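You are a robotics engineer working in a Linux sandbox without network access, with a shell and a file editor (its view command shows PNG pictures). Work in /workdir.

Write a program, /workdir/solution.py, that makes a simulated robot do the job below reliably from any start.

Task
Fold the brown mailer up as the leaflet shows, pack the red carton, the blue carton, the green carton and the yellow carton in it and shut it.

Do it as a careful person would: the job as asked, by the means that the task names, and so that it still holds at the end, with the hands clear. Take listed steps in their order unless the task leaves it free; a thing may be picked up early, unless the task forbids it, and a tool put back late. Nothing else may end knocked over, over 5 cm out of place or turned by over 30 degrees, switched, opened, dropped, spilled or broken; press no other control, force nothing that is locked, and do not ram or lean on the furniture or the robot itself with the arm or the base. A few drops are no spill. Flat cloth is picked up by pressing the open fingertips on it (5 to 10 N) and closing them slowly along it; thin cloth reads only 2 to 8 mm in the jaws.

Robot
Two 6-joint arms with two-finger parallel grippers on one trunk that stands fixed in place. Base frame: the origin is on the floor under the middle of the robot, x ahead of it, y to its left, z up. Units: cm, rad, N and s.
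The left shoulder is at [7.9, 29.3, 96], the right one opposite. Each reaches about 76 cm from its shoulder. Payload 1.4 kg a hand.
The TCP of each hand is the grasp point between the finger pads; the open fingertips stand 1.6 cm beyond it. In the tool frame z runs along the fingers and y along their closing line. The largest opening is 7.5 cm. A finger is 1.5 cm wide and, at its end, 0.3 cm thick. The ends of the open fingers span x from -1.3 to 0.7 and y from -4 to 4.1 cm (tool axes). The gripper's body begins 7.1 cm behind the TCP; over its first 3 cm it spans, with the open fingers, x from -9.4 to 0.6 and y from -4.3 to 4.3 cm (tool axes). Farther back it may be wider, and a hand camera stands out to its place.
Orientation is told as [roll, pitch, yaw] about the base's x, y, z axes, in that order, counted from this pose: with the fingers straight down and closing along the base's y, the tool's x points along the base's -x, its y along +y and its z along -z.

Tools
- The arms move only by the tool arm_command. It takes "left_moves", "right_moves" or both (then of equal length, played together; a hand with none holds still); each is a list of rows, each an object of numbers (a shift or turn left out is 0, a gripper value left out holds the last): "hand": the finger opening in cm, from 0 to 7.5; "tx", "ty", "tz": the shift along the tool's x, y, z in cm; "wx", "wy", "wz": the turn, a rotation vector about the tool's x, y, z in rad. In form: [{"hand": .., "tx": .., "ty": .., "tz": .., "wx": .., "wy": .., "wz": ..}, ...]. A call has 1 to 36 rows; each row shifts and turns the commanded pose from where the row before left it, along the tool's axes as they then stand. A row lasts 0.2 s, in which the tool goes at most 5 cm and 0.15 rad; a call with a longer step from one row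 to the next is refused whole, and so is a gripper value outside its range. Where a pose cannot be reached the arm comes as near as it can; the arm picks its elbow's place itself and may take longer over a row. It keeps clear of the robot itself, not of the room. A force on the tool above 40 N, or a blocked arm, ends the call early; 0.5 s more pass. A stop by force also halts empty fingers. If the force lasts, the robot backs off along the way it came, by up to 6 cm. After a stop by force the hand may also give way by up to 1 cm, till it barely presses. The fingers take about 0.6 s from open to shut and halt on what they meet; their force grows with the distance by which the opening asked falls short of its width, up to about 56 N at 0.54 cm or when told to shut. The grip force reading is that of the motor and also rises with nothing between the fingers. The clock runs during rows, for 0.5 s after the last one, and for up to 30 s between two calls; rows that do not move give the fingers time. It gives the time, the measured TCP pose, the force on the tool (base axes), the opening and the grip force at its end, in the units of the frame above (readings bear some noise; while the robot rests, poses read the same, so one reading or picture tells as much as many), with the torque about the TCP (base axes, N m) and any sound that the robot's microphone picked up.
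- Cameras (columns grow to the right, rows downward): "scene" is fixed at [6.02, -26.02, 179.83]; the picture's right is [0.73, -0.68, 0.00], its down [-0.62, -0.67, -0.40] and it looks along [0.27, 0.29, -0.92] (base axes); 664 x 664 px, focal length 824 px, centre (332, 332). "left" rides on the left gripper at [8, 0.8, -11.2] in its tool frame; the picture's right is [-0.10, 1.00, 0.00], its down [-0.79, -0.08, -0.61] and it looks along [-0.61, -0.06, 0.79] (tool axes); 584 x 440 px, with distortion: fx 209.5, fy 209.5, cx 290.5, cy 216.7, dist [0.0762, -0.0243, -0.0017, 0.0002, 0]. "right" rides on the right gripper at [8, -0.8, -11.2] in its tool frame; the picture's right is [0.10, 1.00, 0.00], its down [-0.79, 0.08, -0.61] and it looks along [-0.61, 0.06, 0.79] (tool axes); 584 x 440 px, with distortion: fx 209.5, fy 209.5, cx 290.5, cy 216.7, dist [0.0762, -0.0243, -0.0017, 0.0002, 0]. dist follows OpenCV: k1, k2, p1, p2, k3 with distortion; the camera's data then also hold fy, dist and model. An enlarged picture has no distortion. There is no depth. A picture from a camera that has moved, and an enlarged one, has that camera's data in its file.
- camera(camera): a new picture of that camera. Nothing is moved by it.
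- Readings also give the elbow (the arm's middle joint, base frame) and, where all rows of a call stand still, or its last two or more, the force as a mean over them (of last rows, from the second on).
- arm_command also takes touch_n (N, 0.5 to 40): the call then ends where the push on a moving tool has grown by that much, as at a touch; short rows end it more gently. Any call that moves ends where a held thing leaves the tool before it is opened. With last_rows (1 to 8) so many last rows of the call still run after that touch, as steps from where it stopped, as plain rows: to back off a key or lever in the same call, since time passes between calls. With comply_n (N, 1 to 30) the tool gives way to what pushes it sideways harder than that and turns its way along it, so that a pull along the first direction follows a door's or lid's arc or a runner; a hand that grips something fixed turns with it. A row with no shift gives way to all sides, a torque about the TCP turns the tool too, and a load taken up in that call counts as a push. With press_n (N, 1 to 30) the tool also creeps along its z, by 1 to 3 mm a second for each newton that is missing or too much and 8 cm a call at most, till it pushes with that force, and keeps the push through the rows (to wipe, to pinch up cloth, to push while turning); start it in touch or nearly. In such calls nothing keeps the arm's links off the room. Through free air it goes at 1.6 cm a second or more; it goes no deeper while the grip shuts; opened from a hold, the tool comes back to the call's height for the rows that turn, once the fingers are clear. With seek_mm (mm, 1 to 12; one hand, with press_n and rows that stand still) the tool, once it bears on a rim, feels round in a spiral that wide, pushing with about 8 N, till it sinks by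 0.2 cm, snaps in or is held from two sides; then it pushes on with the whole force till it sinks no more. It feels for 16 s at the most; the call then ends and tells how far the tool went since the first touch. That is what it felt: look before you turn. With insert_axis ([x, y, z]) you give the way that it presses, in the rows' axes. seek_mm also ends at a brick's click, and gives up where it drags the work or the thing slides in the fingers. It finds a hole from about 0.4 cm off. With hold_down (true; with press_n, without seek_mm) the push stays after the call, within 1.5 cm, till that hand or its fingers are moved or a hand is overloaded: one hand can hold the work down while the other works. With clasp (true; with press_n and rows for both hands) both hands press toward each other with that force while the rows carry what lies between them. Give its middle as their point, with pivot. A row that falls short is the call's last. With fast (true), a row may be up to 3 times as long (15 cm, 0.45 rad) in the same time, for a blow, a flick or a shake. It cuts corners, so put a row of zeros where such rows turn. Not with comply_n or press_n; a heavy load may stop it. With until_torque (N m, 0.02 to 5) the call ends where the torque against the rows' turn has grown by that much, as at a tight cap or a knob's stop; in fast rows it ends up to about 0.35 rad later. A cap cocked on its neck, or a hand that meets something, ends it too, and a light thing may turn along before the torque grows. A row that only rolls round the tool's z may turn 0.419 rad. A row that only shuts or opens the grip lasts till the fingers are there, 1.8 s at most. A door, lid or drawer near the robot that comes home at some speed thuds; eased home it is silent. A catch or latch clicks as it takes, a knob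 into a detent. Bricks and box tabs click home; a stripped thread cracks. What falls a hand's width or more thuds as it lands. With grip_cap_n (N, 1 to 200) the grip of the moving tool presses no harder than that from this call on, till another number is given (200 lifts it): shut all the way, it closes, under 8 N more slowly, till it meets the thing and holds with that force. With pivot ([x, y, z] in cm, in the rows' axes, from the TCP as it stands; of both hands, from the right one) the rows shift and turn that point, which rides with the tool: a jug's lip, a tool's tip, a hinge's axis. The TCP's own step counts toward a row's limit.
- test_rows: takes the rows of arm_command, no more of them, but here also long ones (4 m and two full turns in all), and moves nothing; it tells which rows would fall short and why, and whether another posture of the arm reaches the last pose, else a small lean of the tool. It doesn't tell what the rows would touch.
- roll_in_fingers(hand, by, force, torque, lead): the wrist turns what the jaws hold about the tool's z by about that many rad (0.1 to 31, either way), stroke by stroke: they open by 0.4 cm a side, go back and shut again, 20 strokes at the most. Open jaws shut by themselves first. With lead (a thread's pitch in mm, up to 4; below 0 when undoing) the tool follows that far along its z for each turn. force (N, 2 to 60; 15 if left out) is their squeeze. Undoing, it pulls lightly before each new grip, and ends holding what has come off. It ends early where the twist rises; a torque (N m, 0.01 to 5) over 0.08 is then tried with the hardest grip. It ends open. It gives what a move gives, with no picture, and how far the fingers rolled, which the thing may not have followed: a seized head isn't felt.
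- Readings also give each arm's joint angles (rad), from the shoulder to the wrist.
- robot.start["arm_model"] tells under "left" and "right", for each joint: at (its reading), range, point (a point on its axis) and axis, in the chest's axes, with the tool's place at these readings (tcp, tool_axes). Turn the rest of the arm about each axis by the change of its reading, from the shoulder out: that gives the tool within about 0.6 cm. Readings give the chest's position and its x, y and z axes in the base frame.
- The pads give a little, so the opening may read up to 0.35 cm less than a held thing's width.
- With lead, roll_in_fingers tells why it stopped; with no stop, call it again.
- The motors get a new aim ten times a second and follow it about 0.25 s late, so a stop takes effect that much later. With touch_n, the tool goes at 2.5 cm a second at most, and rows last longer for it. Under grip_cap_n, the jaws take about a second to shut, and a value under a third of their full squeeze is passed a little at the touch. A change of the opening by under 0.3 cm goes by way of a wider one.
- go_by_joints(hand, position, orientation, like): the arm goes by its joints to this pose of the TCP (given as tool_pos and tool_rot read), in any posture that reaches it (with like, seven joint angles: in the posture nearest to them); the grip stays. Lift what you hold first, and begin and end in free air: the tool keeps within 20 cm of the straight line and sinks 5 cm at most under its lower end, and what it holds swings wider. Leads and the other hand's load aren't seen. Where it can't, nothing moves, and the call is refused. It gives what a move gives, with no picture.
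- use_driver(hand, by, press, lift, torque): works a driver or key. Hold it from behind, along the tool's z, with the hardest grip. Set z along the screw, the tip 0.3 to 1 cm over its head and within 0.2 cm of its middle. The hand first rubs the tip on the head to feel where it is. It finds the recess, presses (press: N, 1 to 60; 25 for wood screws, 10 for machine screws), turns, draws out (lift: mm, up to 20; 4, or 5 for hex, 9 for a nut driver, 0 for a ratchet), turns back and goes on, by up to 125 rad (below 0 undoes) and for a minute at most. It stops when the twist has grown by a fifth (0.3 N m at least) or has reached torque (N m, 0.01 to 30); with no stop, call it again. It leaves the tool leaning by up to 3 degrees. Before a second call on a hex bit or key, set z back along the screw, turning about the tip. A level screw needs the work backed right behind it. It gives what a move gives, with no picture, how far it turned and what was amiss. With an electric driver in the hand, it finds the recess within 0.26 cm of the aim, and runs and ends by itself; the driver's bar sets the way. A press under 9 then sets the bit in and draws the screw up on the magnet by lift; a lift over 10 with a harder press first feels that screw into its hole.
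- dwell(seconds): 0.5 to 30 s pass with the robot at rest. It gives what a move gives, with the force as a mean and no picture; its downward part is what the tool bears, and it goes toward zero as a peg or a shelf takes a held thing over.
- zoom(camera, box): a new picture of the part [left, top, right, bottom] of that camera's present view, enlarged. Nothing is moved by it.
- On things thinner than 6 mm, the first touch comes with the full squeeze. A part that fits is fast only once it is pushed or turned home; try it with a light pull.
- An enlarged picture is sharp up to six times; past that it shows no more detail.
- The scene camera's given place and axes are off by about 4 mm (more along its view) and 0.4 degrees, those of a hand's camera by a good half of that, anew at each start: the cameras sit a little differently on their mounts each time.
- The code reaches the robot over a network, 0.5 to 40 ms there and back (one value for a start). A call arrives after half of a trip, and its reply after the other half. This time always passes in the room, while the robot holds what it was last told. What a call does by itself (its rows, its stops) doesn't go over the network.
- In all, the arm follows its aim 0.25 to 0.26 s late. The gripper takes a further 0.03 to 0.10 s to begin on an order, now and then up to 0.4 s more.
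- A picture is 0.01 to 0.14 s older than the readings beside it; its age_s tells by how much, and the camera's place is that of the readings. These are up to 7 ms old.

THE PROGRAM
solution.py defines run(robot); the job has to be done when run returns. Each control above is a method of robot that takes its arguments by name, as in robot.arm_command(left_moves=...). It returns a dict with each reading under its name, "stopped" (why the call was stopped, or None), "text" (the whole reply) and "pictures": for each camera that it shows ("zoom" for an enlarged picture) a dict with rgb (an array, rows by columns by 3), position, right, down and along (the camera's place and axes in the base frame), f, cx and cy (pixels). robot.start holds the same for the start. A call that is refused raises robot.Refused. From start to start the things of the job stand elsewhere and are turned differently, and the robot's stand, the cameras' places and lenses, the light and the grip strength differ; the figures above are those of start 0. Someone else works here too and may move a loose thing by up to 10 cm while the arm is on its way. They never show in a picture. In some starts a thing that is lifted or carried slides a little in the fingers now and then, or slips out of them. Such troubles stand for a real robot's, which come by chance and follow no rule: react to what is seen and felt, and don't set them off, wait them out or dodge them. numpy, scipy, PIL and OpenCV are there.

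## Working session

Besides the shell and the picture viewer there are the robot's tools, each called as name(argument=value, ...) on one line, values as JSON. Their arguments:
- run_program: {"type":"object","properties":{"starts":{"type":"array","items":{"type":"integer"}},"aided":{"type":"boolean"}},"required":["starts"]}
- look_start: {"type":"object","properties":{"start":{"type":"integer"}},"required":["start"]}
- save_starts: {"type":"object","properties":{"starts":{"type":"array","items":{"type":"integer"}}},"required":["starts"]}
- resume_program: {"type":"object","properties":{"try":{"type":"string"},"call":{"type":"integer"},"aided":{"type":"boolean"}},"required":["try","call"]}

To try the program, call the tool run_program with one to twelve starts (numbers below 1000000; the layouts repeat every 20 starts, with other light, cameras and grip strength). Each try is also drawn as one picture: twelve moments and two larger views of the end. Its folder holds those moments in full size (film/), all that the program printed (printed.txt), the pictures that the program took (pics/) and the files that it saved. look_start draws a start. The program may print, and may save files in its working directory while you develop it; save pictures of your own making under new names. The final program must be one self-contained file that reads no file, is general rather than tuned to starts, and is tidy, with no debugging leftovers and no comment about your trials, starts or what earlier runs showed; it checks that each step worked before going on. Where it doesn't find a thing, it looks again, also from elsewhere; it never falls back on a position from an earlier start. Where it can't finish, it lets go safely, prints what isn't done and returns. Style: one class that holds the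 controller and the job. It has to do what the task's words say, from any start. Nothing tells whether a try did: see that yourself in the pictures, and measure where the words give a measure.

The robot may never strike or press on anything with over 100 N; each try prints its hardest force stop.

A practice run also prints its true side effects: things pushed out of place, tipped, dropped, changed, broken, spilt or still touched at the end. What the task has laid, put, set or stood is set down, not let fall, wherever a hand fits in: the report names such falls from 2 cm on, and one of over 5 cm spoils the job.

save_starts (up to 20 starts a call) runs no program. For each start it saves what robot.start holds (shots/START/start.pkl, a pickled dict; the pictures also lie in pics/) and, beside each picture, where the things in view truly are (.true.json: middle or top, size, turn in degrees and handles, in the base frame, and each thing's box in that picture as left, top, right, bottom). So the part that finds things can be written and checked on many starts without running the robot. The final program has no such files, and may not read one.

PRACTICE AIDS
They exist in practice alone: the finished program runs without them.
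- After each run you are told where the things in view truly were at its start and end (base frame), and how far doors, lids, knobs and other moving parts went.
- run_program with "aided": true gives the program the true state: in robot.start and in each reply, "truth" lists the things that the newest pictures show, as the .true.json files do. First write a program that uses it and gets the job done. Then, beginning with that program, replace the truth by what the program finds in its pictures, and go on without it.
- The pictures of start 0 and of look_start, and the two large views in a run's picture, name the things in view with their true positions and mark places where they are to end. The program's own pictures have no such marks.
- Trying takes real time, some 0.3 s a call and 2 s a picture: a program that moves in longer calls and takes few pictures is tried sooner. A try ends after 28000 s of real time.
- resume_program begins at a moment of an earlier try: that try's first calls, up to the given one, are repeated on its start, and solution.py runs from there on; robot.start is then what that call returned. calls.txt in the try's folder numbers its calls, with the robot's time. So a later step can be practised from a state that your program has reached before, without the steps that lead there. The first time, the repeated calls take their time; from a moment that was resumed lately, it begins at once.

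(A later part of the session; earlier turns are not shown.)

run_program(starts=[1,3,4,5,6,8,9,13], aided=true)

```text
start 1: the program ran to its end; ended at 950 s after 648 calls; force stops 0; side effects: none; picture: runs/074_start1/film.png
truly, at the start (base frame, cm): brown mailer middle [37.9, 5.3, 74.1], turned -81.0 degrees; red carton middle [59.8, 25.9, 75.0], turned -102.0 degrees; brown mailer inside top [38.3, 5.3, 74.3], turned -81.0 degrees; blue carton middle [51.1, -10.8, 75.0], turned -111.0 degrees; green carton middle [66.2, 14.7, 75.0], turned -64.0 degrees; yellow carton middle [58.8, -12.0, 75.0], turned 82.0 degrees; brown mailer left outer wall middle [36.0, 16.7, 74.1], turned to -0.0 degrees (shut 90.0, open 0.0); brown mailer left wall top middle [35.4, 19.8, 74.1], turned to -0.0 degrees (shut 90.0, open 0.0); brown mailer left inner wall middle [35.0, 22.7, 74.1], turned to -0.0 degrees (shut 90.0, open 0.0); brown mailer left back ear middle [43.8, 17.1, 74.1], turned to 0.0 degrees (shut 90.0, open 0.0); brown mailer left front ear middle [28.4, 14.6, 74.1], turned to -0.0 degrees (shut 90.0, open 0.0); brown mailer back wall middle [45.7, 6.6, 74.1], turned to -0.0 degrees (shut 90.0, open 0.0); brown mailer front wall middle [30.1, 4.0, 74.1], turned to 0.0 degrees (shut 90.0, open 0.0); brown mailer left lid wing middle [51.8, 17.4, 74.1], turned to 0.0 degrees (shut 90.0, open 0.0); brown mailer lid middle [53.3, 7.9, 74.1], turned to -0.0 degrees (shut 90.0, open 0.0); brown mailer right outer wall middle [39.8, -6.2, 74.1], turned to -0.0 degrees (shut 90.0, open 0.0)
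truly, at the end (base frame, cm): brown mailer middle [33.8, 2.3, 74.1], turned -90.0 degrees; brown mailer inside top [34.2, 2.3, 74.3], turned -90.0 degrees; blue carton middle [37.1, -1.3, 75.3], turned -90.0 degrees; green carton middle [32.4, 6.1, 75.3], turned -91.0 degrees; yellow carton middle [32.6, -1.1, 75.3], turned 92.0 degrees; brown mailer right wall top middle [33.7, -6.2, 79.7], turned to 80.3 degrees (shut 90.0, open 0.0); brown mailer left wall top middle [33.9, 10.9, 79.7], turned to 80.7 degrees (shut 90.0, open 0.0); brown mailer right outer wall middle [33.7, -6.5, 76.9], turned to 89.6 degrees (shut 90.0, open 0.0); brown mailer left outer wall middle [33.9, 11.2, 76.9], turned to 89.6 degrees (shut 90.0, open 0.0); brown mailer right inner wall middle [33.7, -5.8, 77.1], turned to 98.9 degrees (shut 90.0, open 0.0); brown mailer right front ear middle [30.6, -6.1, 76.9], turned to 89.4 degrees (shut 90.0, open 0.0); brown mailer right back ear middle [36.6, -6.2, 76.7], turned to 89.5 degrees (shut 90.0, open 0.0); brown mailer right lid wing middle [33.8, -5.4, 77.4], turned to 89.2 degrees (shut 90.0, open 0.0); brown mailer left front ear middle [30.7, 10.9, 76.9], turned to 89.4 degrees (shut 90.0, open 0.0); brown mailer left inner wall middle [33.8, 10.5, 77.1], turned to 98.5 degrees (shut 90.0, open 0.0); brown mailer left back ear middle [36.7, 10.8, 76.7], turned to 89.5 degrees (shut 90.0, open 0.0)
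truly, parts that move: brown mailer left outer wall turns from 90 (shut) to 0 (open) degrees: -0 at the start, -0 to 90.5 on the way, 89.6 at the end; brown mailer left wall top turns from 90 (shut) to 0 (open) degrees: -0 at the start, -0 to 98.4 on the way, 80.7 at the end; brown mailer left inner wall turns from 90 (shut) to 0 (open) degrees: -0 at the start, -0 to 110.9 on the way, 98.5 at the end; brown mailer left back ear turns from 90 (shut) to 0 (open) degrees: 0 at the start, -8 to 146 on the way, 89.5 at the end; brown mailer left front ear turns from 90 (shut) to 0 (open) degrees: -0 at the start, -30.4 to 145.8 on the way, 89.4 at the end; brown mailer back wall turns from 90 (shut) to 0 (open) degrees: -0 at the start, -0 to 150.6 on the way, 91.4 at the end; brown mailer front wall turns from 90 (shut) to 0 (open) degrees: 0 at the start, 0 to 149.2 on the way, 85.6 at the end; brown mailer left lid wing turns from 90 (shut) to 0 (open) degrees: 0 at the start, 0 to 167.1 on the way, 95.8 at the end

start 3: the program ran to its end; ended at 1140 s after 802 calls; force stops 0; side effects: mailer back is still touched; picture: runs/074_start3/film.png
truly, at the start (base frame, cm): brown mailer middle [33.4, 13.6, 74.1], turned -90.0 degrees; red carton middle [42.4, 36.0, 75.0], turned 20.0 degrees; brown mailer inside top [33.8, 13.6, 74.3], turned -90.0 degrees; blue carton middle [49.9, -8.8, 75.0], turned -11.0 degrees; green carton middle [50.6, 34.1, 75.0], turned 70.0 degrees; yellow carton middle [55.6, -0.5, 75.0], turned 110.0 degrees; brown mailer left outer wall middle [33.3, 25.2, 74.1], turned to -0.0 degrees (shut 90.0, open 0.0); brown mailer left wall top middle [33.3, 28.3, 74.1], turned to -0.0 degrees (shut 90.0, open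 0.0); brown mailer left front ear middle [25.6, 24.3, 74.1], turned to -0.0 degrees (shut 90.0, open 0.0); brown mailer left inner wall middle [33.3, 31.3, 74.1], turned to -0.0 degrees (shut 90.0, open 0.0); brown mailer left back ear middle [41.1, 24.4, 74.1], turned to 0.0 degrees (shut 90.0, open 0.0); brown mailer front wall middle [25.5, 13.6, 74.1], turned to 0.0 degrees (shut 90.0, open 0.0); brown mailer back wall middle [41.3, 13.6, 74.1], turned to -0.0 degrees (shut 90.0, open 0.0); brown mailer left lid wing middle [49.0, 23.4, 74.1], turned to 0.0 degrees (shut 90.0, open 0.0); brown mailer lid middle [49.0, 13.7, 74.1], turned to -0.0 degrees (shut 90.0, open 0.0); brown mailer right front ear middle [25.7, 2.8, 74.1], turned to -0.0 degrees (shut 90.0, open 0.0)
truly, at the end (base frame, cm): brown mailer middle [33.9, 3.0, 74.1], turned -93.0 degrees; red carton middle [37.3, 6.0, 75.3], turned -94.0 degrees; brown mailer inside top [34.3, 3.0, 74.3], turned -93.0 degrees; blue carton middle [36.1, -0.3, 75.3], turned 90.0 degrees; green carton middle [34.2, 6.5, 75.3], turned 86.0 degrees; yellow carton middle [31.5, 6.7, 75.9], turned 84.0 degrees; brown mailer back wall middle [39.0, 2.8, 76.9], turned to 91.3 degrees (shut 90.0, open 0.0); brown mailer lid middle [35.1, 3.0, 82.9], turned to 48.6 degrees (shut 90.0, open 0.0); brown mailer right back ear middle [36.4, -5.6, 76.7], turned to 89.5 degrees (shut 90.0, open 0.0); brown mailer right inner wall middle [33.5, -5.1, 77.1], turned to 98.4 degrees (shut 90.0, open 0.0); brown mailer right outer wall middle [33.5, -5.8, 76.9], turned to 89.6 degrees (shut 90.0, open 0.0); brown mailer right wall top middle [33.5, -5.5, 79.7], turned to 80.8 degrees (shut 90.0, open 0.0); brown mailer left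 back ear middle [37.1, 11.4, 76.7], turned to 89.5 degrees (shut 90.0, open 0.0); brown mailer right lid wing middle [33.4, -4.6, 81.4], turned to 91.1 degrees (shut 90.0, open 0.0); brown mailer left inner wall middle [34.3, 11.2, 77.1], turned to 98.1 degrees (shut 90.0, open 0.0); brown mailer left lid wing middle [34.1, 10.5, 81.4], turned to 95.1 degrees (shut 90.0, open 0.0)
truly, parts that move: brown mailer left outer wall turns from 90 (shut) to 0 (open) degrees: -0 at the start, -0 to 90.5 on the way, 89.5 at the end; brown mailer left wall top turns from 90 (shut) to 0 (open) degrees: -0 at the start, -0 to 98.6 on the way, 81.1 at the end; brown mailer left front ear turns from 90 (shut) to 0 (open) degrees: -0 at the start, -31 to 143.4 on the way, 89.4 at the end; brown mailer left inner wall turns from 90 (shut) to 0 (open) degrees: -0 at the start, -0 to 110.3 on the way, 98.1 at the end; brown mailer left back ear turns from 90 (shut) to 0 (open) degrees: 0 at the start, -19.7 to 137.8 on the way, 89.5 at the end; brown mailer front wall turns from 90 (shut) to 0 (open) degrees: 0 at the start, 0 to 149.5 on the way, 82.7 at the end; brown mailer back wall turns from 90 (shut) to 0 (open) degrees: -0 at the start, -0 to 151.4 on the way, 91.3 at the end; brown mailer left lid wing turns from 90 (shut) to 0 (open) degrees: 0 at the start, 0 to 167.3 on the way, 95.1 at the end

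start 4: the program ran to its end; ended at 889 s after 594 calls; force stops 0; side effects: none; picture: runs/074_start4/film.png
truly, at the start (base frame, cm): brown mailer middle [30.6, 5.4, 74.1], turned -69.0 degrees; red carton middle [32.4, 26.9, 75.0], turned 143.0 degrees; brown mailer inside top [31.0, 5.6, 74.3], turned -69.0 degrees; blue carton middle [42.4, -15.6, 75.0], turned -40.0 degrees; green carton middle [46.8, 29.3, 75.0], turned 56.0 degrees; yellow carton middle [54.5, -10.2, 75.0], turned 56.0 degrees; brown mailer left back ear middle [34.1, 18.2, 74.1], turned to 0.0 degrees (shut 90.0, open 0.0); brown mailer left inner wall middle [24.3, 21.9, 74.1], turned to 0.0 degrees (shut 90.0, open 0.0); brown mailer left wall top middle [25.4, 19.1, 74.1], turned to -0.0 degrees (shut 90.0, open 0.0); brown mailer left outer wall middle [26.5, 16.2, 74.1], turned to -0.0 degrees (shut 90.0, open 0.0); brown mailer left lid wing middle [41.8, 20.1, 74.1], turned to 0.0 degrees (shut 90.0, open 0.0); brown mailer back wall middle [38.0, 8.2, 74.1], turned to -0.0 degrees (shut 90.0, open 0.0); brown mailer left front ear middle [19.6, 12.7, 74.1], turned to -0.0 degrees (shut 90.0, open 0.0); brown mailer lid middle [45.3, 11.0, 74.1], turned to -0.0 degrees (shut 90.0, open 0.0); brown mailer tuck flap middle [52.1, 13.7, 74.1], turned to -0.0 degrees (shut 90.0, open 0.0); brown mailer front wall middle [23.3, 2.6, 74.1], turned to 0.0 degrees (shut 90.0, open 0.0)
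truly, at the end (base frame, cm): brown mailer middle [36.7, 0.2, 74.1], turned -91.0 degrees; red carton middle [40.1, 3.5, 75.3], turned 89.0 degrees; brown mailer inside top [37.1, 0.2, 74.3], turned -91.0 degrees; blue carton middle [40.0, -3.6, 75.3], turned -90.0 degrees; green carton middle [35.3, 3.5, 75.3], turned -91.0 degrees; yellow carton middle [35.3, -3.0, 75.3], turned 90.0 degrees; brown mailer right wall top middle [36.6, -8.3, 79.7], turned to 81.1 degrees (shut 90.0, open 0.0); brown mailer left wall top middle [36.8, 8.7, 79.7], turned to 81.2 degrees (shut 90.0, open 0.0); brown mailer right outer wall middle [36.6, -8.6, 76.9], turned to 89.5 degrees (shut 90.0, open 0.0); brown mailer right inner wall middle [36.7, -7.9, 77.1], turned to 98.0 degrees (shut 90.0, open 0.0); brown mailer right front ear middle [33.5, -8.3, 76.9], turned to 89.4 degrees (shut 90.0, open 0.0); brown mailer right back ear middle [39.5, -8.3, 76.7], turned to 89.5 degrees (shut 90.0, open 0.0); brown mailer left outer wall middle [36.8, 9.1, 76.9], turned to 89.5 degrees (shut 90.0, open 0.0); brown mailer right lid wing middle [36.7, -7.3, 77.4], turned to 95.0 degrees (shut 90.0, open 0.0); brown mailer left inner wall middle [36.8, 8.4, 77.1], turned to 98.0 degrees (shut 90.0, open 0.0); brown mailer left front ear middle [33.7, 8.8, 76.9], turned to 89.4 degrees (shut 90.0, open 0.0)
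truly, parts that move: brown mailer left back ear turns from 90 (shut) to 0 (open) degrees: 0 at the start, -19 to 139.9 on the way, 89.5 at the end; brown mailer left inner wall turns from 90 (shut) to 0 (open) degrees: 0 at the start, 0 to 111.3 on the way, 98 at the end; brown mailer left wall top turns from 90 (shut) to 0 (open) degrees: -0 at the start, -0 to 98.1 on the way, 81.2 at the end; brown mailer left outer wall turns from 90 (shut) to 0 (open) degrees: -0 at the start, -0 to 90.5 on the way, 89.5 at the end; brown mailer left lid wing turns from 90 (shut) to 0 (open) degrees: 0 at the start, 0 to 166.7 on the way, 95.5 at the end; brown mailer back wall turns from 90 (shut) to 0 (open) degrees: -0 at the start, -0.1 to 151.1 on the way, 91.4 at the end; brown mailer left front ear turns from 90 (shut) to 0 (open) degrees: -0 at the start, -25.8 to 144.3 on the way, 89.4 at the end; brown mailer lid turns from 90 (shut) to 0 (open) degrees: -0 at the start, -2.5 to 91.3 on the way, 91.3 at the end

start 5: the program ran to its end; ended at 887 s after 626 calls; force stops 0; side effects: mailer back is still touched; picture: runs/074_start5/film.png
truly, at the start (base frame, cm): brown mailer middle [28.4, 12.2, 74.1], turned -108.0 degrees; red carton middle [43.8, 31.5, 75.0], turned 138.0 degrees; brown mailer inside top [28.8, 12.1, 74.3], turned -108.0 degrees; blue carton middle [54.0, -16.3, 75.0], turned 176.0 degrees; green carton middle [52.7, 26.7, 75.0], turned -38.0 degrees; yellow carton middle [39.6, -14.4, 75.0], turned -95.0 degrees; brown mailer left wall top middle [33.0, 26.1, 74.1], turned to -0.0 degrees (shut 90.0, open 0.0); brown mailer left outer wall middle [32.1, 23.2, 74.1], turned to -0.0 degrees (shut 90.0, open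 0.0); brown mailer left inner wall middle [34.0, 29.0, 74.1], turned to -0.0 degrees (shut 90.0, open 0.0); brown mailer left front ear middle [24.4, 24.8, 74.1], turned to -0.0 degrees (shut 90.0, open 0.0); brown mailer left back ear middle [39.1, 19.9, 74.1], turned to 0.0 degrees (shut 90.0, open 0.0); brown mailer front wall middle [20.9, 14.7, 74.1], turned to 0.0 degrees (shut 90.0, open 0.0); brown mailer back wall middle [35.9, 9.7, 74.1], turned to -0.0 degrees (shut 90.0, open 0.0); brown mailer left lid wing middle [46.3, 16.4, 74.1], turned to 0.0 degrees (shut 90.0, open 0.0); brown mailer lid middle [43.2, 7.2, 74.1], turned to -0.0 degrees (shut 90.0, open 0.0); brown mailer right front ear middle [17.6, 4.5, 74.1], turned to -0.0 degrees (shut 90.0, open 0.0)
truly, at the end (base frame, cm): brown mailer middle [34.9, 0.6, 74.1], turned -91.0 degrees; red carton middle [38.2, 4.1, 75.3], turned 88.0 degrees; brown mailer inside top [35.3, 0.6, 74.3], turned -91.0 degrees; blue carton middle [33.4, -2.7, 75.3], turned -91.0 degrees; yellow carton middle [38.2, -3.2, 75.3], turned -90.0 degrees; brown mailer back wall middle [40.0, 0.5, 76.9], turned to 91.4 degrees (shut 90.0, open 0.0); brown mailer lid middle [34.9, 0.6, 79.6], turned to 89.4 degrees (shut 90.0, open 0.0); brown mailer right back ear middle [37.7, -8.0, 76.7], turned to 89.5 degrees (shut 90.0, open 0.0); brown mailer right lid wing middle [34.8, -7.0, 77.6], turned to 94.3 degrees (shut 90.0, open 0.0); brown mailer right inner wall middle [34.8, -7.6, 77.1], turned to 98.7 degrees (shut 90.0, open 0.0); brown mailer right outer wall middle [34.8, -8.3, 76.9], turned to 89.6 degrees (shut 90.0, open 0.0); brown mailer right wall top middle [34.8, -7.9, 79.7], turned to 80.5 degrees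 (shut 90.0, open 0.0); brown mailer left back ear middle [37.8, 9.1, 76.7], turned to 89.5 degrees (shut 90.0, open 0.0); brown mailer left lid wing middle [35.0, 8.1, 77.6], turned to 95.0 degrees (shut 90.0, open 0.0); brown mailer tuck flap middle [30.0, 0.6, 77.1], turned to 89.8 degrees (shut 90.0, open 0.0); brown mailer left inner wall middle [35.0, 8.7, 77.1], turned to 98.5 degrees (shut 90.0, open 0.0)
truly, parts that move: brown mailer left wall top turns from 90 (shut) to 0 (open) degrees: -0 at the start, -0 to 98.4 on the way, 80.6 at the end; brown mailer left outer wall turns from 90 (shut) to 0 (open) degrees: -0 at the start, -0 to 90.5 on the way, 89.6 at the end; brown mailer left inner wall turns from 90 (shut) to 0 (open) degrees: -0 at the start, -0 to 111 on the way, 98.5 at the end; brown mailer left front ear turns from 90 (shut) to 0 (open) degrees: -0 at the start, -28.3 to 146.3 on the way, 89.4 at the end; brown mailer left back ear turns from 90 (shut) to 0 (open) degrees: 0 at the start, -6.7 to 144.1 on the way, 89.5 at the end; brown mailer front wall turns from 90 (shut) to 0 (open) degrees: 0 at the start, 0 to 148.8 on the way, 85.1 at the end; brown mailer back wall turns from 90 (shut) to 0 (open) degrees: -0 at the start, -0.1 to 150.3 on the way, 91.4 at the end; brown mailer left lid wing turns from 90 (shut) to 0 (open) degrees: 0 at the start, 0 to 165.8 on the way, 95 at the end

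start 6: the program ran to its end; ended at 1389 s after 936 calls; force stops 3, the hardest at 54 N; side effects: mailer front is still touched; mailer right side is still touched; mailer left side is still touched; picture: runs/074_start6/film.png
truly, at the start (base frame, cm): brown mailer middle [32.4, 2.1, 74.1], turned -100.0 degrees; red carton middle [44.3, 18.9, 75.0], turned -96.0 degrees; brown mailer inside top [32.8, 2.0, 74.3], turned -100.0 degrees; blue carton middle [42.2, -16.4, 75.0], turned -178.0 degrees; green carton middle [54.6, 18.0, 75.0], turned -107.0 degrees; yellow carton middle [53.7, -17.7, 75.0], turned 48.0 degrees; brown mailer right wall top middle [29.9, -12.4, 74.1], turned to -0.0 degrees (shut 90.0, open 0.0); brown mailer right outer wall middle [30.4, -9.4, 74.1], turned to -0.0 degrees (shut 90.0, open 0.0); brown mailer right inner wall middle [29.4, -15.4, 74.1], turned to -0.0 degrees (shut 90.0, open 0.0); brown mailer right back ear middle [38.2, -9.8, 74.1], turned to 0.0 degrees (shut 90.0, open 0.0); brown mailer right front ear middle [22.9, -7.2, 74.1], turned to -0.0 degrees (shut 90.0, open 0.0); brown mailer back wall middle [40.2, 0.7, 74.1], turned to -0.0 degrees (shut 90.0, open 0.0); brown mailer right lid wing middle [46.2, -10.1, 74.1], turned to 0.0 degrees (shut 90.0, open 0.0); brown mailer left front ear middle [26.5, 13.9, 74.1], turned to -0.0 degrees (shut 90.0, open 0.0); brown mailer left outer wall middle [34.3, 13.5, 74.1], turned to -0.0 degrees (shut 90.0, open 0.0); brown mailer left wall top middle [34.8, 16.5, 74.1], turned to -0.0 degrees (shut 90.0, open 0.0)
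truly, at the end (base frame, cm): brown mailer middle [21.1, 2.6, 74.2], turned -90.0 degrees; red carton middle [24.3, 5.8, 75.4], turned -91.0 degrees; brown mailer inside top [21.5, 2.6, 74.3], turned -90.0 degrees; blue carton middle [24.4, -0.9, 75.4], turned -91.0 degrees; yellow carton middle [20.8, -0.8, 75.3], turned 88.0 degrees; brown mailer right lid wing middle [22.1, -5.1, 83.5], turned to 91.9 degrees (shut 90.0, open 0.0); brown mailer left lid wing middle [22.2, 10.1, 83.5], turned to 94.5 degrees (shut 90.0, open 0.0); brown mailer right wall top middle [21.0, -6.0, 79.8], turned to 81.0 degrees (shut 90.0, open 0.0); brown mailer left wall top middle [21.1, 11.1, 79.8], turned to 79.8 degrees (shut 90.0, open 0.0); brown mailer right back ear middle [23.9, -6.0, 76.8], turned to 89.5 degrees (shut 90.0, open 0.0); brown mailer left back ear middle [24.0, 11.1, 76.8], turned to 89.5 degrees (shut 90.0, open 0.0); brown mailer right outer wall middle [21.0, -6.3, 77.0], turned to 89.6 degrees (shut 90.0, open 0.0); brown mailer left outer wall middle [21.2, 11.4, 77.0], turned to 89.6 degrees (shut 90.0, open 0.0); brown mailer right inner wall middle [21.0, -5.6, 77.1], turned to 98.1 degrees (shut 90.0, open 0.0); brown mailer left inner wall middle [21.2, 10.7, 77.1], turned to 99.3 degrees (shut 90.0, open 0.0); brown mailer right front ear middle [17.9, -5.9, 76.9], turned to 89.4 degrees (shut 90.0, open 0.0)
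truly, parts that move: brown mailer right wall top turns from 90 (shut) to 0 (open) degrees: -0 at the start, -0.9 to 99.5 on the way, 81 at the end; brown mailer right outer wall turns from 90 (shut) to 0 (open) degrees: -0 at the start, -0.3 to 90.5 on the way, 89.6 at the end; brown mailer right inner wall turns from 90 (shut) to 0 (open) degrees: -0 at the start, -0 to 110.4 on the way, 98.1 at the end; brown mailer right back ear turns from 90 (shut) to 0 (open) degrees: 0 at the start, -46 to 143 on the way, 89.5 at the end; brown mailer right front ear turns from 90 (shut) to 0 (open) degrees: -0 at the start, -35.3 to 145.4 on the way, 89.4 at the end; brown mailer back wall turns from 90 (shut) to 0 (open) degrees: -0 at the start, -0 to 152.4 on the way, 91.4 at the end; brown mailer right lid wing turns from 90 (shut) to 0 (open) degrees: 0 at the start, 0 to 160.9 on the way, 91.9 at the end; brown mailer left front ear turns from 90 (shut) to 0 (open) degrees: -0 at the start, -35.3 to 140.1 on the way, 89.4 at the end

start 8: the program ran to its end; ended at 751 s after 507 calls; force stops 4, the hardest at 46 N; side effects: none; picture: runs/074_start8/film.png
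truly, at the start (base frame, cm): brown mailer middle [29.9, 7.9, 74.1], turned -100.0 degrees; red carton middle [50.1, 27.5, 75.0], turned -148.0 degrees; brown mailer inside top [30.3, 7.9, 74.3], turned -100.0 degrees; blue carton middle [42.4, -10.4, 75.0], turned 145.0 degrees; green carton middle [59.4, 37.2, 75.0], turned -179.0 degrees; yellow carton middle [53.3, -9.3, 75.0], turned -28.0 degrees; brown mailer left wall top middle [32.3, 22.4, 74.1], turned to -0.0 degrees (shut 90.0, open 0.0); brown mailer left outer wall middle [31.8, 19.4, 74.1], turned to -0.0 degrees (shut 90.0, open 0.0); brown mailer left inner wall middle [32.8, 25.4, 74.1], turned to -0.0 degrees (shut 90.0, open 0.0); brown mailer right back ear middle [35.7, -3.9, 74.1], turned to 0.0 degrees (shut 90.0, open 0.0); brown mailer right wall top middle [27.4, -6.6, 74.1], turned to -0.0 degrees (shut 90.0, open 0.0); brown mailer right outer wall middle [27.9, -3.5, 74.1], turned to -0.0 degrees (shut 90.0, open 0.0); brown mailer right inner wall middle [26.9, -9.5, 74.1], turned to -0.0 degrees (shut 90.0, open 0.0); brown mailer left back ear middle [39.3, 17.2, 74.1], turned to 0.0 degrees (shut 90.0, open 0.0); brown mailer left front ear middle [24.0, 19.8, 74.1], turned to -0.0 degrees (shut 90.0, open 0.0); brown mailer right lid wing middle [43.7, -4.3, 74.1], turned to 0.0 degrees (shut 90.0, open 0.0)
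truly, at the end (base frame, cm): brown mailer middle [36.9, 4.1, 74.1], turned -90.0 degrees; red carton middle [50.2, 27.5, 75.0], turned -148.0 degrees; brown mailer inside top [37.3, 4.1, 74.3], turned -90.0 degrees; blue carton middle [46.9, -9.0, 75.0], turned 161.0 degrees; green carton middle [59.4, 37.2, 75.0], turned -179.0 degrees; yellow carton middle [53.6, -9.4, 75.0], turned -27.0 degrees; brown mailer right lid wing middle [42.8, -5.6, 84.6], turned to 0.4 degrees (shut 90.0, open 0.0); brown mailer left lid wing middle [43.2, 13.8, 84.6], turned to -9.4 degrees (shut 90.0, open 0.0); brown mailer left wall top middle [37.0, 12.6, 79.7], turned to 79.7 degrees (shut 90.0, open 0.0); brown mailer right wall top middle [36.9, -4.4, 79.7], turned to 81.4 degrees (shut 90.0, open 0.0); brown mailer left outer wall middle [37.0, 13.0, 76.9], turned to 89.6 degrees (shut 90.0, open 0.0); brown mailer right outer wall middle [36.9, -4.7, 76.9], turned to 89.5 degrees (shut 90.0, open 0.0); brown mailer left front ear middle [33.9, 12.6, 76.9], turned to 89.4 degrees (shut 90.0, open 0.0); brown mailer left inner wall middle [37.0, 12.3, 77.1], turned to 99.5 degrees (shut 90.0, open 0.0); brown mailer right inner wall middle [36.9, -4.0, 77.1], turned to 97.7 degrees (shut 90.0, open 0.0); brown mailer right front ear middle [33.9, -4.4, 76.9], turned to 89.4 degrees (shut 90.0, open 0.0)
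truly, parts that move: brown mailer left wall top turns from 90 (shut) to 0 (open) degrees: -0 at the start, -0 to 98.8 on the way, 79.7 at the end; brown mailer left outer wall turns from 90 (shut) to 0 (open) degrees: -0 at the start, -0 to 90.5 on the way, 89.6 at the end; brown mailer left inner wall turns from 90 (shut) to 0 (open) degrees: -0 at the start, -0 to 110.1 on the way, 99.5 at the end; brown mailer right back ear turns from 90 (shut) to 0 (open) degrees: 0 at the start, -40.1 to 144.5 on the way, 89.5 at the end; brown mailer right wall top turns from 90 (shut) to 0 (open) degrees: -0 at the start, -0.9 to 98.7 on the way, 81.4 at the end; brown mailer right outer wall turns from 90 (shut) to 0 (open) degrees: -0 at the start, -8.8 to 90.5 on the way, 89.5 at the end; brown mailer right inner wall turns from 90 (shut) to 0 (open) degrees: -0 at the start, -0.6 to 112.7 on the way, 97.7 at the end; brown mailer left back ear turns from 90 (shut) to 0 (open) degrees: 0 at the start, -17.8 to 144.8 on the way, 89.5 at the end

start 9: the program ran to its end; ended at 951 s after 650 calls; force stops 0; side effects: none; picture: runs/074_start9/film.png
truly, at the start (base frame, cm): brown mailer middle [35.4, 0.9, 74.1], turned -77.0 degrees; red carton middle [47.5, 28.6, 75.0], turned -169.0 degrees; brown mailer inside top [35.8, 1.0, 74.3], turned -77.0 degrees; blue carton middle [51.2, -15.0, 75.0], turned 146.0 degrees; green carton middle [56.9, 19.4, 75.0], turned 52.0 degrees; yellow carton middle [59.5, -12.0, 75.0], turned -178.0 degrees; brown mailer right inner wall middle [39.4, -16.3, 74.1], turned to -0.0 degrees (shut 90.0, open 0.0); brown mailer left inner wall middle [31.4, 18.1, 74.1], turned to -0.0 degrees (shut 90.0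, open 0.0); brown mailer right wall top middle [38.8, -13.4, 74.1], turned to -0.0 degrees (shut 90.0, open 0.0); brown mailer left wall top middle [32.1, 15.2, 74.1], turned to -0.0 degrees (shut 90.0, open 0.0); brown mailer right front ear middle [30.3, -11.3, 74.1], turned to -0.0 degrees (shut 90.0, open 0.0); brown mailer right outer wall middle [38.1, -10.4, 74.1], turned to -0.0 degrees (shut 90.0, open 0.0)
truly, at the end (base frame, cm): brown mailer middle [36.2, 1.1, 74.1], turned -92.0 degrees; red carton middle [39.6, 4.5, 75.3], turned 88.0 degrees; brown mailer inside top [36.6, 1.1, 74.3], turned -92.0 degrees; blue carton middle [39.4, -2.0, 75.3], turned 88.0 degrees; yellow carton middle [34.8, -2.5, 75.3], turned -91.0 degrees; brown mailer right wall top middle [35.9, -7.4, 79.7], turned to 80.8 degrees (shut 90.0, open 0.0); brown mailer left wall top middle [36.5, 9.6, 79.7], turned to 80.4 degrees (shut 90.0, open 0.0); brown mailer right outer wall middle [35.9, -7.7, 76.9], turned to 89.5 degrees (shut 90.0, open 0.0); brown mailer left outer wall middle [36.5, 10.0, 76.9], turned to 89.6 degrees (shut 90.0, open 0.0); brown mailer right inner wall middle [35.9, -7.0, 77.1], turned to 98.3 degrees (shut 90.0, open 0.0); brown mailer left front ear middle [33.2, 9.7, 77.0], turned to 89.4 degrees (shut 90.0, open 0.0); brown mailer right back ear middle [38.7, -7.5, 76.7], turned to 89.5 degrees (shut 90.0, open 0.0); brown mailer right front ear middle [32.6, -7.3, 77.0], turned to 89.5 degrees (shut 90.0, open 0.0); brown mailer left inner wall middle [36.5, 9.3, 77.1], turned to 98.7 degrees (shut 90.0, open 0.0); brown mailer right lid wing middle [36.0, -6.5, 77.4], turned to 93.3 degrees (shut 90.0, open 0.0); brown mailer left back ear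 middle [39.3, 9.5, 76.7], turned to 89.5 degrees (shut 90.0, open 0.0)
truly, parts that move: brown mailer right inner wall turns from 90 (shut) to 0 (open) degrees: -0 at the start, -0 to 110.3 on the way, 98.3 at the end; brown mailer left inner wall turns from 90 (shut) to 0 (open) degrees: -0 at the start, -0 to 113 on the way, 98.7 at the end; brown mailer right wall top turns from 90 (shut) to 0 (open) degrees: -0 at the start, -0.9 to 99 on the way, 80.8 at the end; brown mailer left wall top turns from 90 (shut) to 0 (open) degrees: -0 at the start, -0.9 to 99.2 on the way, 80.4 at the end; brown mailer right front ear turns from 90 (shut) to 0 (open) degrees: -0 at the start, -37.1 to 143.8 on the way, 89.5 at the end; brown mailer right outer wall turns from 90 (shut) to 0 (open) degrees: -0 at the start, -0.2 to 90.5 on the way, 89.5 at the end; brown mailer left outer wall turns from 90 (shut) to 0 (open) degrees: -0 at the start, -0 to 90.5 on the way, 89.6 at the end; brown mailer left back ear turns from 90 (shut) to 0 (open) degrees: 0 at the start, -7.4 to 145.6 on the way, 89.5 at the end

start 13: the program ran to its end; ended at 638 s after 441 calls; force stops 0; side effects: none; picture: runs/074_start13/film.png
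truly, at the start (base frame, cm): brown mailer middle [29.3, 9.2, 74.1], turned -120.0 degrees; red carton middle [45.3, 19.9, 75.0], turned -70.0 degrees; brown mailer inside top [29.7, 9.0, 74.3], turned -120.0 degrees; blue carton middle [40.2, -19.1, 75.0], turned 75.0 degrees; green carton middle [51.7, 22.2, 75.0], turned -101.0 degrees; yellow carton middle [48.0, -14.7, 75.0], turned 172.0 degrees; brown mailer left wall top middle [36.6, 22.0, 74.1], turned to -0.0 degrees (shut 90.0, open 0.0); brown mailer left outer wall middle [35.1, 19.3, 74.1], turned to -0.0 degrees (shut 90.0, open 0.0); brown mailer left inner wall middle [38.1, 24.6, 74.1], turned to -0.0 degrees (shut 90.0, open 0.0); brown mailer left back ear middle [41.4, 14.7, 74.1], turned to 0.0 degrees (shut 90.0, open 0.0); brown mailer left front ear middle [27.9, 22.4, 74.1], turned to -0.0 degrees (shut 90.0, open 0.0); brown mailer left lid wing middle [47.8, 9.9, 74.1], turned to 0.0 degrees (shut 90.0, open 0.0); brown mailer back wall middle [36.2, 5.3, 74.1], turned to -0.0 degrees (shut 90.0, open 0.0); brown mailer front wall middle [22.5, 13.1, 74.1], turned to 0.0 degrees (shut 90.0, open 0.0); brown mailer lid middle [42.9, 1.5, 74.1], turned to -0.0 degrees (shut 90.0, open 0.0); mailer leaflet middle [62.2, 2.5, 88.5], turned -90.0 degrees
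truly, at the end (base frame, cm): brown mailer middle [36.4, 6.5, 74.1], turned -90.0 degrees; red carton middle [46.6, 17.0, 75.0], turned -77.0 degrees; brown mailer inside top [36.8, 6.5, 74.3], turned -90.0 degrees; blue carton middle [38.4, 2.8, 75.3], turned 91.0 degrees; green carton middle [51.7, 22.2, 75.0], turned -101.0 degrees; yellow carton middle [48.0, -14.7, 75.0], turned 172.0 degrees; brown mailer left lid wing middle [42.2, 16.2, 84.7], turned to -0.2 degrees (shut 90.0, open 0.0); brown mailer right lid wing middle [42.1, -3.2, 84.7], turned to 0.5 degrees (shut 90.0, open 0.0); brown mailer left wall top middle [36.4, 15.0, 79.7], turned to 80.4 degrees (shut 90.0, open 0.0); brown mailer right wall top middle [36.4, -2.0, 79.7], turned to 80.1 degrees (shut 90.0, open 0.0); brown mailer left outer wall middle [36.4, 15.3, 76.9], turned to 89.5 degrees (shut 90.0, open 0.0); brown mailer right outer wall middle [36.4, -2.4, 76.9], turned to 89.5 degrees (shut 90.0, open 0.0); brown mailer left inner wall middle [36.4, 14.6, 77.1], turned to 98.8 degrees (shut 90.0, open 0.0); brown mailer left front ear middle [33.4, 15.0, 76.9], turned to 89.4 degrees (shut 90.0, open 0.0); brown mailer right inner wall middle [36.4, -1.7, 77.1], turned to 99.0 degrees (shut 90.0, open 0.0); brown mailer left back ear middle [39.5, 15.0, 76.9], turned to 89.4 degrees (shut 90.0, open 0.0)
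truly, parts that move: brown mailer left wall top turns from 90 (shut) to 0 (open) degrees: -0 at the start, -1 to 99.1 on the way, 80.4 at the end; brown mailer left outer wall turns from 90 (shut) to 0 (open) degrees: -0 at the start, -0.5 to 90.5 on the way, 89.5 at the end; brown mailer left inner wall turns from 90 (shut) to 0 (open) degrees: -0 at the start, -0 to 110 on the way, 98.8 at the end; brown mailer left back ear turns from 90 (shut) to 0 (open) degrees: 0 at the start, -52.3 to 142.5 on the way, 89.4 at the end; brown mailer left front ear turns from 90 (shut) to 0 (open) degrees: -0 at the start, -28.9 to 147.1 on the way, 89.4 at the end; brown mailer left lid wing turns from 90 (shut) to 0 (open) degrees: 0 at the start, -1.2 to 0.1 on the way, -0.2 at the end; brown mailer back wall turns from 90 (shut) to 0 (open) degrees: -0 at the start, -0 to 154.3 on the way, 87.3 at the end; brown mailer front wall turns from 90 (shut) to 0 (open) degrees: 0 at the start, 0 to 148.9 on the way, 87.3 at the end
```

```bash
cd /workdir; python3 dev/sum.py 074
```

```text
## 1 |1@82 |2@83 Lbe13 B29 Lbe28 B89 |3@134 F51 F90 |4@184 Lbe83 Lfe83 Rbe80 Rfe84 |5@271 Ro48 Ro90 Lo48 Lo90 |6@366 |7@489 T15 T70(+5) Lw96 Rw92 |8@556 <GUARD 577 T 102>103(116)> Lid35 T71 <GUARD lost> <W 615 7> Lid71(+4) T94(-7?) Lid93 T89 |9@648 END box 33.8,2.3,0.0/0 Lid=91 T=88 Lw=96 Rw=89
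## 3 |1@78 |2@79 Rbe13 B29 Rbe30 B90 |3@129 F48 F89 |4@179 Lbe80 Lfe80 Rbe80 Rfe81 |5@266 Ro48 Ro90 Lo47 Lo90 |6@368 {moving green carton: (left hand): held thing left tool} |7@504 T16 T70 Lw100(+5?) Rw93 |8@571 <GUARD 594 T 102>111(125)> {shutting lid: lid does not come down} Lid10 T77 Lid48 T72 Lid48 T74 Lid49 T75 Lid50 T75 Lid50 T74 Lid51 T74 {FAILED RuntimeError: shutting lid did not work} END box 33.9,3.0,-3.0/0 Lid=49 T=75 Lw=95 Rw=91
## 4 |1@76 |2@96 Rbe12 B29 Rbe31 B89 |3@146 F49 F88 |4@196 Lbe78 Lfe80 Rbe81 Rfe85 |5@283 Ro47 Ro90 Lo47 Lo90 |6@370 {moving red carton: (left hand): arm was blocked} {freeing left hand: (left hand): arm was blocked (forearm on something outside)} |7@485 T64 Lw94 Rw97 |8@544 Lid80 T104(+6?) Lid93 T94(+6?) |9@594 END box 36.7,0.2,-1.0/0 Lid=91 T=88 Lw=96 Rw=95
## 5 |1@80 {moving yellow carton: yellow carton is not where it was} |2@133 Lbe16 B29 Lbe29 B89 |3@184 F49 F88 |4@233 Lbe82 Lfe84 Rbe83 Rfe85 |5@320 Ro47 Ro90 Lo47 Lo90 |6@407 |7@500 T67(+4) Lw97 Rw97 |8@559 Lid40 T68 Lid96(+6) T90 |9@626 END box 34.9,0.6,-1.0/0 Lid=89 T=90 Lw=95 Rw=94
## 6 |1@74 |2@144 B-1 Rbe11 B16 Rbe33 B17 Rbe33 B17 Rbe33 B20 Rbe33 B28 Rbe33 B90 |3@276 F49 F90 |4@326 Lbe79 Lfe79 Rbe81 Rfe84 |5@413 Ro44 Ro90 Lo47 Lo89 Lo90 |6@522 |7@614 T32(+18) <GUARD 628 T 60>32(14)> T28(+10) T86(+5) Lw94 Rw94 |8@689 <GUARD 707 T 92>95(115)> <GUARD 711 B 84>68(91) Lid 37>25(-2) T 102>105(128)> {shutting lid: lid does not come down} T79(+4?) <GUARD 731 T 92>92(116)> <GUARD 735 B 85>77(91) Lid 37>35(12) T 102>102(129)> {"} Lid3 T85(+4?) <GUARD 753 T 92>92(115)> <GUARD 757 B 84>78(91) Lid 37>32(12) T 102>102(129)> {"} Lid3 T83 <GUARD lost> <W 781 7> <GUARD 781 pose Lid 37>20(0) T 102>101(128)> {"} Lid1 T80(+4?) <GUARD 802 pose> <W 813 7> <GUARD 813 T 102>102(127)> <GUARD 823 F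 115>115(88) T 109>120(135)> {shutting lid: (left hand): force on tool passed its limit at 49 N } Lid15 T87 <W 856 5> <GUARD 856 F 116>116(88) T 102>102(118)> <GUARD lost> <W 864 7> <GUARD 864 T 109>109(125)> {shutting lid: (left hand): force on tool passed its limit at 54 N } Lid24 T86 <GUARD lost> <W 901 7> <GUARD 901 T 102>103(116)> <GUARD lost> <W 911 7> <GUARD 911 T 109>108(124)> {shutting lid: (left hand): force on tool passed its limit at 51 N } <W 928 9> Lid24 T85 {FAILED RuntimeError: shutting lid did not work} END box 21.1,2.6,0.0/1 Lid=23 T=86 Lw=94 Rw=92
## 8 |1@94 |2@97 Rbe12 B10 Rbe32 B29 Rbe43 {folding back: (left hand): force on tool passed its limit at 42 N } {freeing left hand: (left hand): force on tool passed its limit at 44 N } <W 167 9> B45 {folding back: (left hand): force on tool passed its limit at 46 N } {freeing left hand: (left hand): force on tool passed its limit at 45 N } <W 192 9> B51 <W 228 6> B72(-15) <GUARD 228 B 86>72(86) Lw -1>-1(-17)> |3@233 F49 F89 |4@284 Lbe80 Lfe81 <GUARD 340 Lw -16>-16(-3)> Rbe84 Rfe84 |5@371 Ro48 Ro90 Lo47 Lo90 |6@479 {FAILED RuntimeError: blue carton cannot be reached} END box 36.9,4.1,0.0/0 Lid=-12 Lw=-9
## 9 |1@84 |2@84 Lbe16 B29 Lbe28 B89 |3@134 F50 F90 |4@184 Lbe80 Lfe80 Rbe80 Rfe81 |5@271 Ro48 Ro90 Lo47 Lo90 |6@369 |7@490 T19(+4) T69(+4) Lw100(+4?) Rw93 |8@557 <GUARD 578 T 92>92(111)> <GUARD 580 Lid 37>37(23) T 102>102(122)> <GUARD 584 T 109>109(121)> Lid38 T74 <GUARD 621 F 95>95(82)> Lid76(+4) T102(+4?) Lid96(+5?) T90 |9@650 END box 36.2,1.1,-2.0/0 Lid=91 T=88 Lw=96 Rw=93
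## 13 |1@78 |2@82 Lbe8(-4) Lbe21(-5) <GUARD lost> <W 115 16> <GUARD 115 tip -0>1(13) Lid -0>-13(7) Lbe 55>36(62)> B3 Lbe34 B29 Lbe34 B90 |3@178 <W 193 6> F51 F89 |4@232 Lbe80 Lfe83 Rbe83 Rfe83 |5@319 Ro48 Ro90 Lo48 Lo90 |6@404 {FAILED RuntimeError: red carton cannot be reached} END box 36.4,6.5,0.0/0
```

```bash
cd /workdir && for n in 4 5 6; do echo "# $n"; awk '/MARK 8/{p=1} p' runs/074_start$n/log.txt | grep -E "MARK|tuck_in|look|!!" | awk '/\[Lid/{print; exit} {print}' | sed -E 's/^[0-9]+ [0-9]+ tuck_in//; s/  box//' | cut -c1-110; done
```

```text
# 4
== MARK 8 call 544 t 818.1 box 37.2,0.1,0.0/0 F=87 B=90 T=61 Lfe=89 Lbe=89 Lo=90 Lt=81 Li=98 Lw=96 Rfe=89 Rbe=
  look 549 37.1,0.0,0.4 | err -0.1,0.0,0.4
 r @6.0,-0.0,2.2 e-0.1,0.0,-0.1 F4,-0,-3 w0.02 37.1,0.0,0.0/0
 l @4.9,-1.5,15.2 e-0.2,0.2,0.0 F3,-0,2 w5.57 STRAIN6 box 37.1,0.0,0.0/0 Lid=5
 l @2.3,-1.5,13.8 e-0.4,-0.1,0.0 F7,-3,2 w5.16 STRAIN13 box 37.1,0.0,0.0/0 Lid=12 T=84
 l @2.3,-1.5,13.8 e-0.3,-0.1,0.0 F6,-3,3 w5.16 STRAIN13 box 37.1,0.0,0.0/0 T=86
 l @2.3,-1.5,13.8 e-0.1,0.0,-0.0 F-1,-0,2 w5.16 STRAIN13 box 37.1,0.0,0.0/0 Lid=10
  look 559 37.0,0.1,0.7 | err -0.1,0.1,0.7
 l @0.7,-1.5,12.7 e0.3,-0.1,-0.1 F4,-3,4 w4.67 37.0,0.1,0.0/0 Lid=20 T=103
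 l @0.7,-1.5,12.7 e0.3,-0.2,-0.1 F4,-3,3 w4.67 37.0,0.1,0.0/0
 l @0.7,-1.5,12.7 e0.3,-0.2,-0.1 F4,-2,4 w4.68 37.0,0.1,0.0/0
  look 563 37.0,0.1,0.6 | err -0.0,-0.0,0.6 T-11
 l @-0.4,-1.5,11.5 e-0.2,0.1,-0.2 F1,-2,5 w4.31 36.8,0.1,0.0/0 Lid=34 T=109
 l @-0.4,-1.5,11.5 e0.1,0.1,-0.1 F-1,0,3 w4.31 36.9,0.1,0.0/0
  look 566 36.9,0.2,0.7 | err -0.0,0.1,0.7
 l @-1.2,-1.5,10.3 e-0.1,-0.0,-0.2 F1,-2,3 w4.31 36.9,0.1,0.0/0 Lid=46
 l @-1.2,-1.5,10.3 e0.0,0.0,-0.2 F-4,-0,2 w4.32 37.0,0.1,0.0/0 T=111
 l @-1.2,-1.5,10.3 e0.0,0.0,-0.2 F0,-4,2 w4.32 37.0,0.1,0.0/0
  look 570 36.9,0.2,0.5 | err -0.1,0.1,0.5 T-6
 l @-1.9,-1.5,9.2 e0.1,0.0,-0.1 F-1,-3,3 w3.82 37.0,0.1,0.0/0 Lid=54 T=118
 l @-2.2,-1.5,8.3 e0.1,0.0,-0.1 F-1,-3,1 w3.82 37.0,0.1,0.0/0 Lid=62
 l @-2.5,-1.5,7.4 e0.2,0.1,0.0 F-2,-2,1 w3.81 37.2,0.2,0.0/0 Lid=67
 l @-4.2,-1.5,7.0 e1.2,-0.3,0.1 F1,-1,4 w5.70 36.9,0.2,0.0/0 Lid=78 T=98
  look 578 36.7,0.3,-0.5 [Lid=80] [T=104] | err -0.0,0.1,0.5 T+6?
# 5
== MARK 8 call 559 t 797.9 box 37.0,0.9,0.0/0 F=86 B=90 T=62 Lfe=89 Lbe=89 Lo=90 Lt=81 Li=98 Lw=95 Rfe=89 Rbe=
  look 564 37.1,1.1,0.6 | err 0.1,0.2,0.6
 r @6.0,-0.0,2.2 e-0.1,0.0,-0.2 F4,0,-3 w0.00 36.9,0.9,0.0/0
 l @5.2,-1.5,15.2 e-0.2,0.0,0.3 F-6,0,-0 w5.55 STRAIN14 box 36.9,0.9,0.0/0 Lid=3
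 l @2.5,-1.5,13.9 e-0.4,-0.3,0.3 F5,-2,1 w5.17 STRAIN11 box 36.9,0.9,0.0/0 Lid=13 T=81
 l @2.5,-1.5,13.9 e-0.4,-0.1,0.1 F3,-2,2 w5.17 STRAIN11 box 36.9,0.9,0.0/0 T=83
 l @2.5,-1.5,13.9 e-0.3,0.0,-0.0 F6,-3,2 w5.18 STRAIN11 box 36.9,0.9,0.0/0 T=87
  look 574 37.0,1.0,0.9 | err 0.1,0.1,0.9
 l @0.7,-1.5,12.7 e0.2,-0.1,-0.1 F4,-3,4 w4.68 36.9,0.9,0.0/0 Lid=22 T=103
 l @0.7,-1.5,12.7 e0.2,-0.2,-0.2 F1,-1,2 w4.70 36.9,0.9,0.0/0 T=105
 l @0.7,-1.5,12.7 e0.4,-0.2,-0.1 F-1,-1,3 w4.70 36.9,0.9,0.0/0
  look 578 37.0,1.0,0.6 | err 0.1,0.1,0.6 T-10
 l @-0.5,-1.5,11.4 e-0.1,-0.0,-0.0 F3,-2,4 w4.32 36.8,1.0,0.0/0 Lid=35
  look 580 36.9,1.1,0.5 | err 0.1,0.1,0.5 T-5
 l @-1.3,-1.5,10.2 e-0.3,0.0,-0.1 F-0,-2,2 w4.34 36.8,1.1,0.0/0 Lid=46 T=109
 l @-1.3,-1.5,10.2 e-0.1,0.0,-0.1 F-3,0,2 w4.34 36.8,1.1,0.0/0 T=112
  look 583 36.9,1.1,0.3 | err 0.1,0.0,0.3
 l @-1.7,-1.5,9.3 e-0.0,0.1,0.1 F-1,-2,3 w3.85 36.8,1.1,0.0/0 Lid=51 T=119
 l @-2.1,-1.5,8.5 e0.1,0.1,0.1 F-1,-2,2 w3.85 36.8,1.1,0.0/0 Lid=58 T=121
 l @-2.4,-1.5,7.6 e0.1,0.1,0.1 F-1,-2,2 w3.85 36.8,1.1,0.0/0 Lid=65
 l @-4.2,-1.5,7.1 e1.3,-0.4,0.4 F-0,1,4 w5.90 36.1,1.0,0.0/0 Lid=69 T=100
  look 591 35.6,1.1,-0.3 [Lid=40] [T=68] | err 0.1,0.1,0.7
# 6
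== MARK 8 call 689 t 1045.2 box 37.2,1.1,1.0/0 F=87 B=90 T=81 Lfe=89 Lbe=89 Lo=90 Lt=80 Li=100 Lw=95 Rfe=89 Rb
  look 694 37.1,1.2,0.9 | err -0.1,0.1,-0.1
 r @6.0,-0.0,2.2 e-0.3,0.4,-0.2 F4,-0,-3 w0.00 37.0,1.1,1.0/0
 l @4.6,-1.5,14.8 e-0.0,0.3,0.3 F-2,-1,3 w5.02 STRAIN5 box 37.0,1.1,1.0/0 Lid=4 T=85
 l @2.3,-1.5,13.8 e0.2,0.1,0.2 F2,-1,2 w4.93 STRAIN14 box 36.9,1.1,1.0/0 Lid=6 T=96
 l @2.3,-1.5,13.8 e0.1,0.2,0.1 F-1,1,1 w4.93 STRAIN14 box 36.9,1.1,1.0/0
  look 703 36.9,1.2,1.2 | err 0.0,0.1,0.2
 l @1.2,-1.5,12.9 e-0.1,0.4,-0.2 F5,-2,2 w4.94 36.2,1.5,0.0/0 Lid=12 T=113
 l @1.2,-1.5,12.9 e0.1,0.4,-0.2 F-3,2,1 w4.93 36.2,1.5,0.0/0
 l @1.2,-1.5,12.9 e0.0,0.4,-0.3 F5,-2,2 w4.93 36.2,1.5,0.0/0 T=115
  look 707 36.2,1.6,-0.2 | err 0.0,0.1,-0.2 B-8 Lid+11 T-20
 l @0.6,-1.5,11.9 e0.5,0.2,-0.3 F6,-2,1 w4.12 34.6,1.8,-2.0/0 Lid=4 T=135
 l @0.6,-1.5,11.9 e0.1,0.4,-0.2 F-2,2,1 w4.57 33.9,1.8,-1.0/0 Lid=-1 T=129
 l @0.6,-1.5,11.9 e-0.1,0.5,-0.2 F4,-3,1 w4.32 32.3,1.9,0.0/7
  look 711 32.6,2.1,-0.6 | err 0.3,0.2,-0.6 tip-6 B-24 Lid+27 T-23 Lw-6
  look 719 32.4,1.8,-0.2 [Lid=0] [T=79] | err -0.0,0.1,-0.2 T+4?
```

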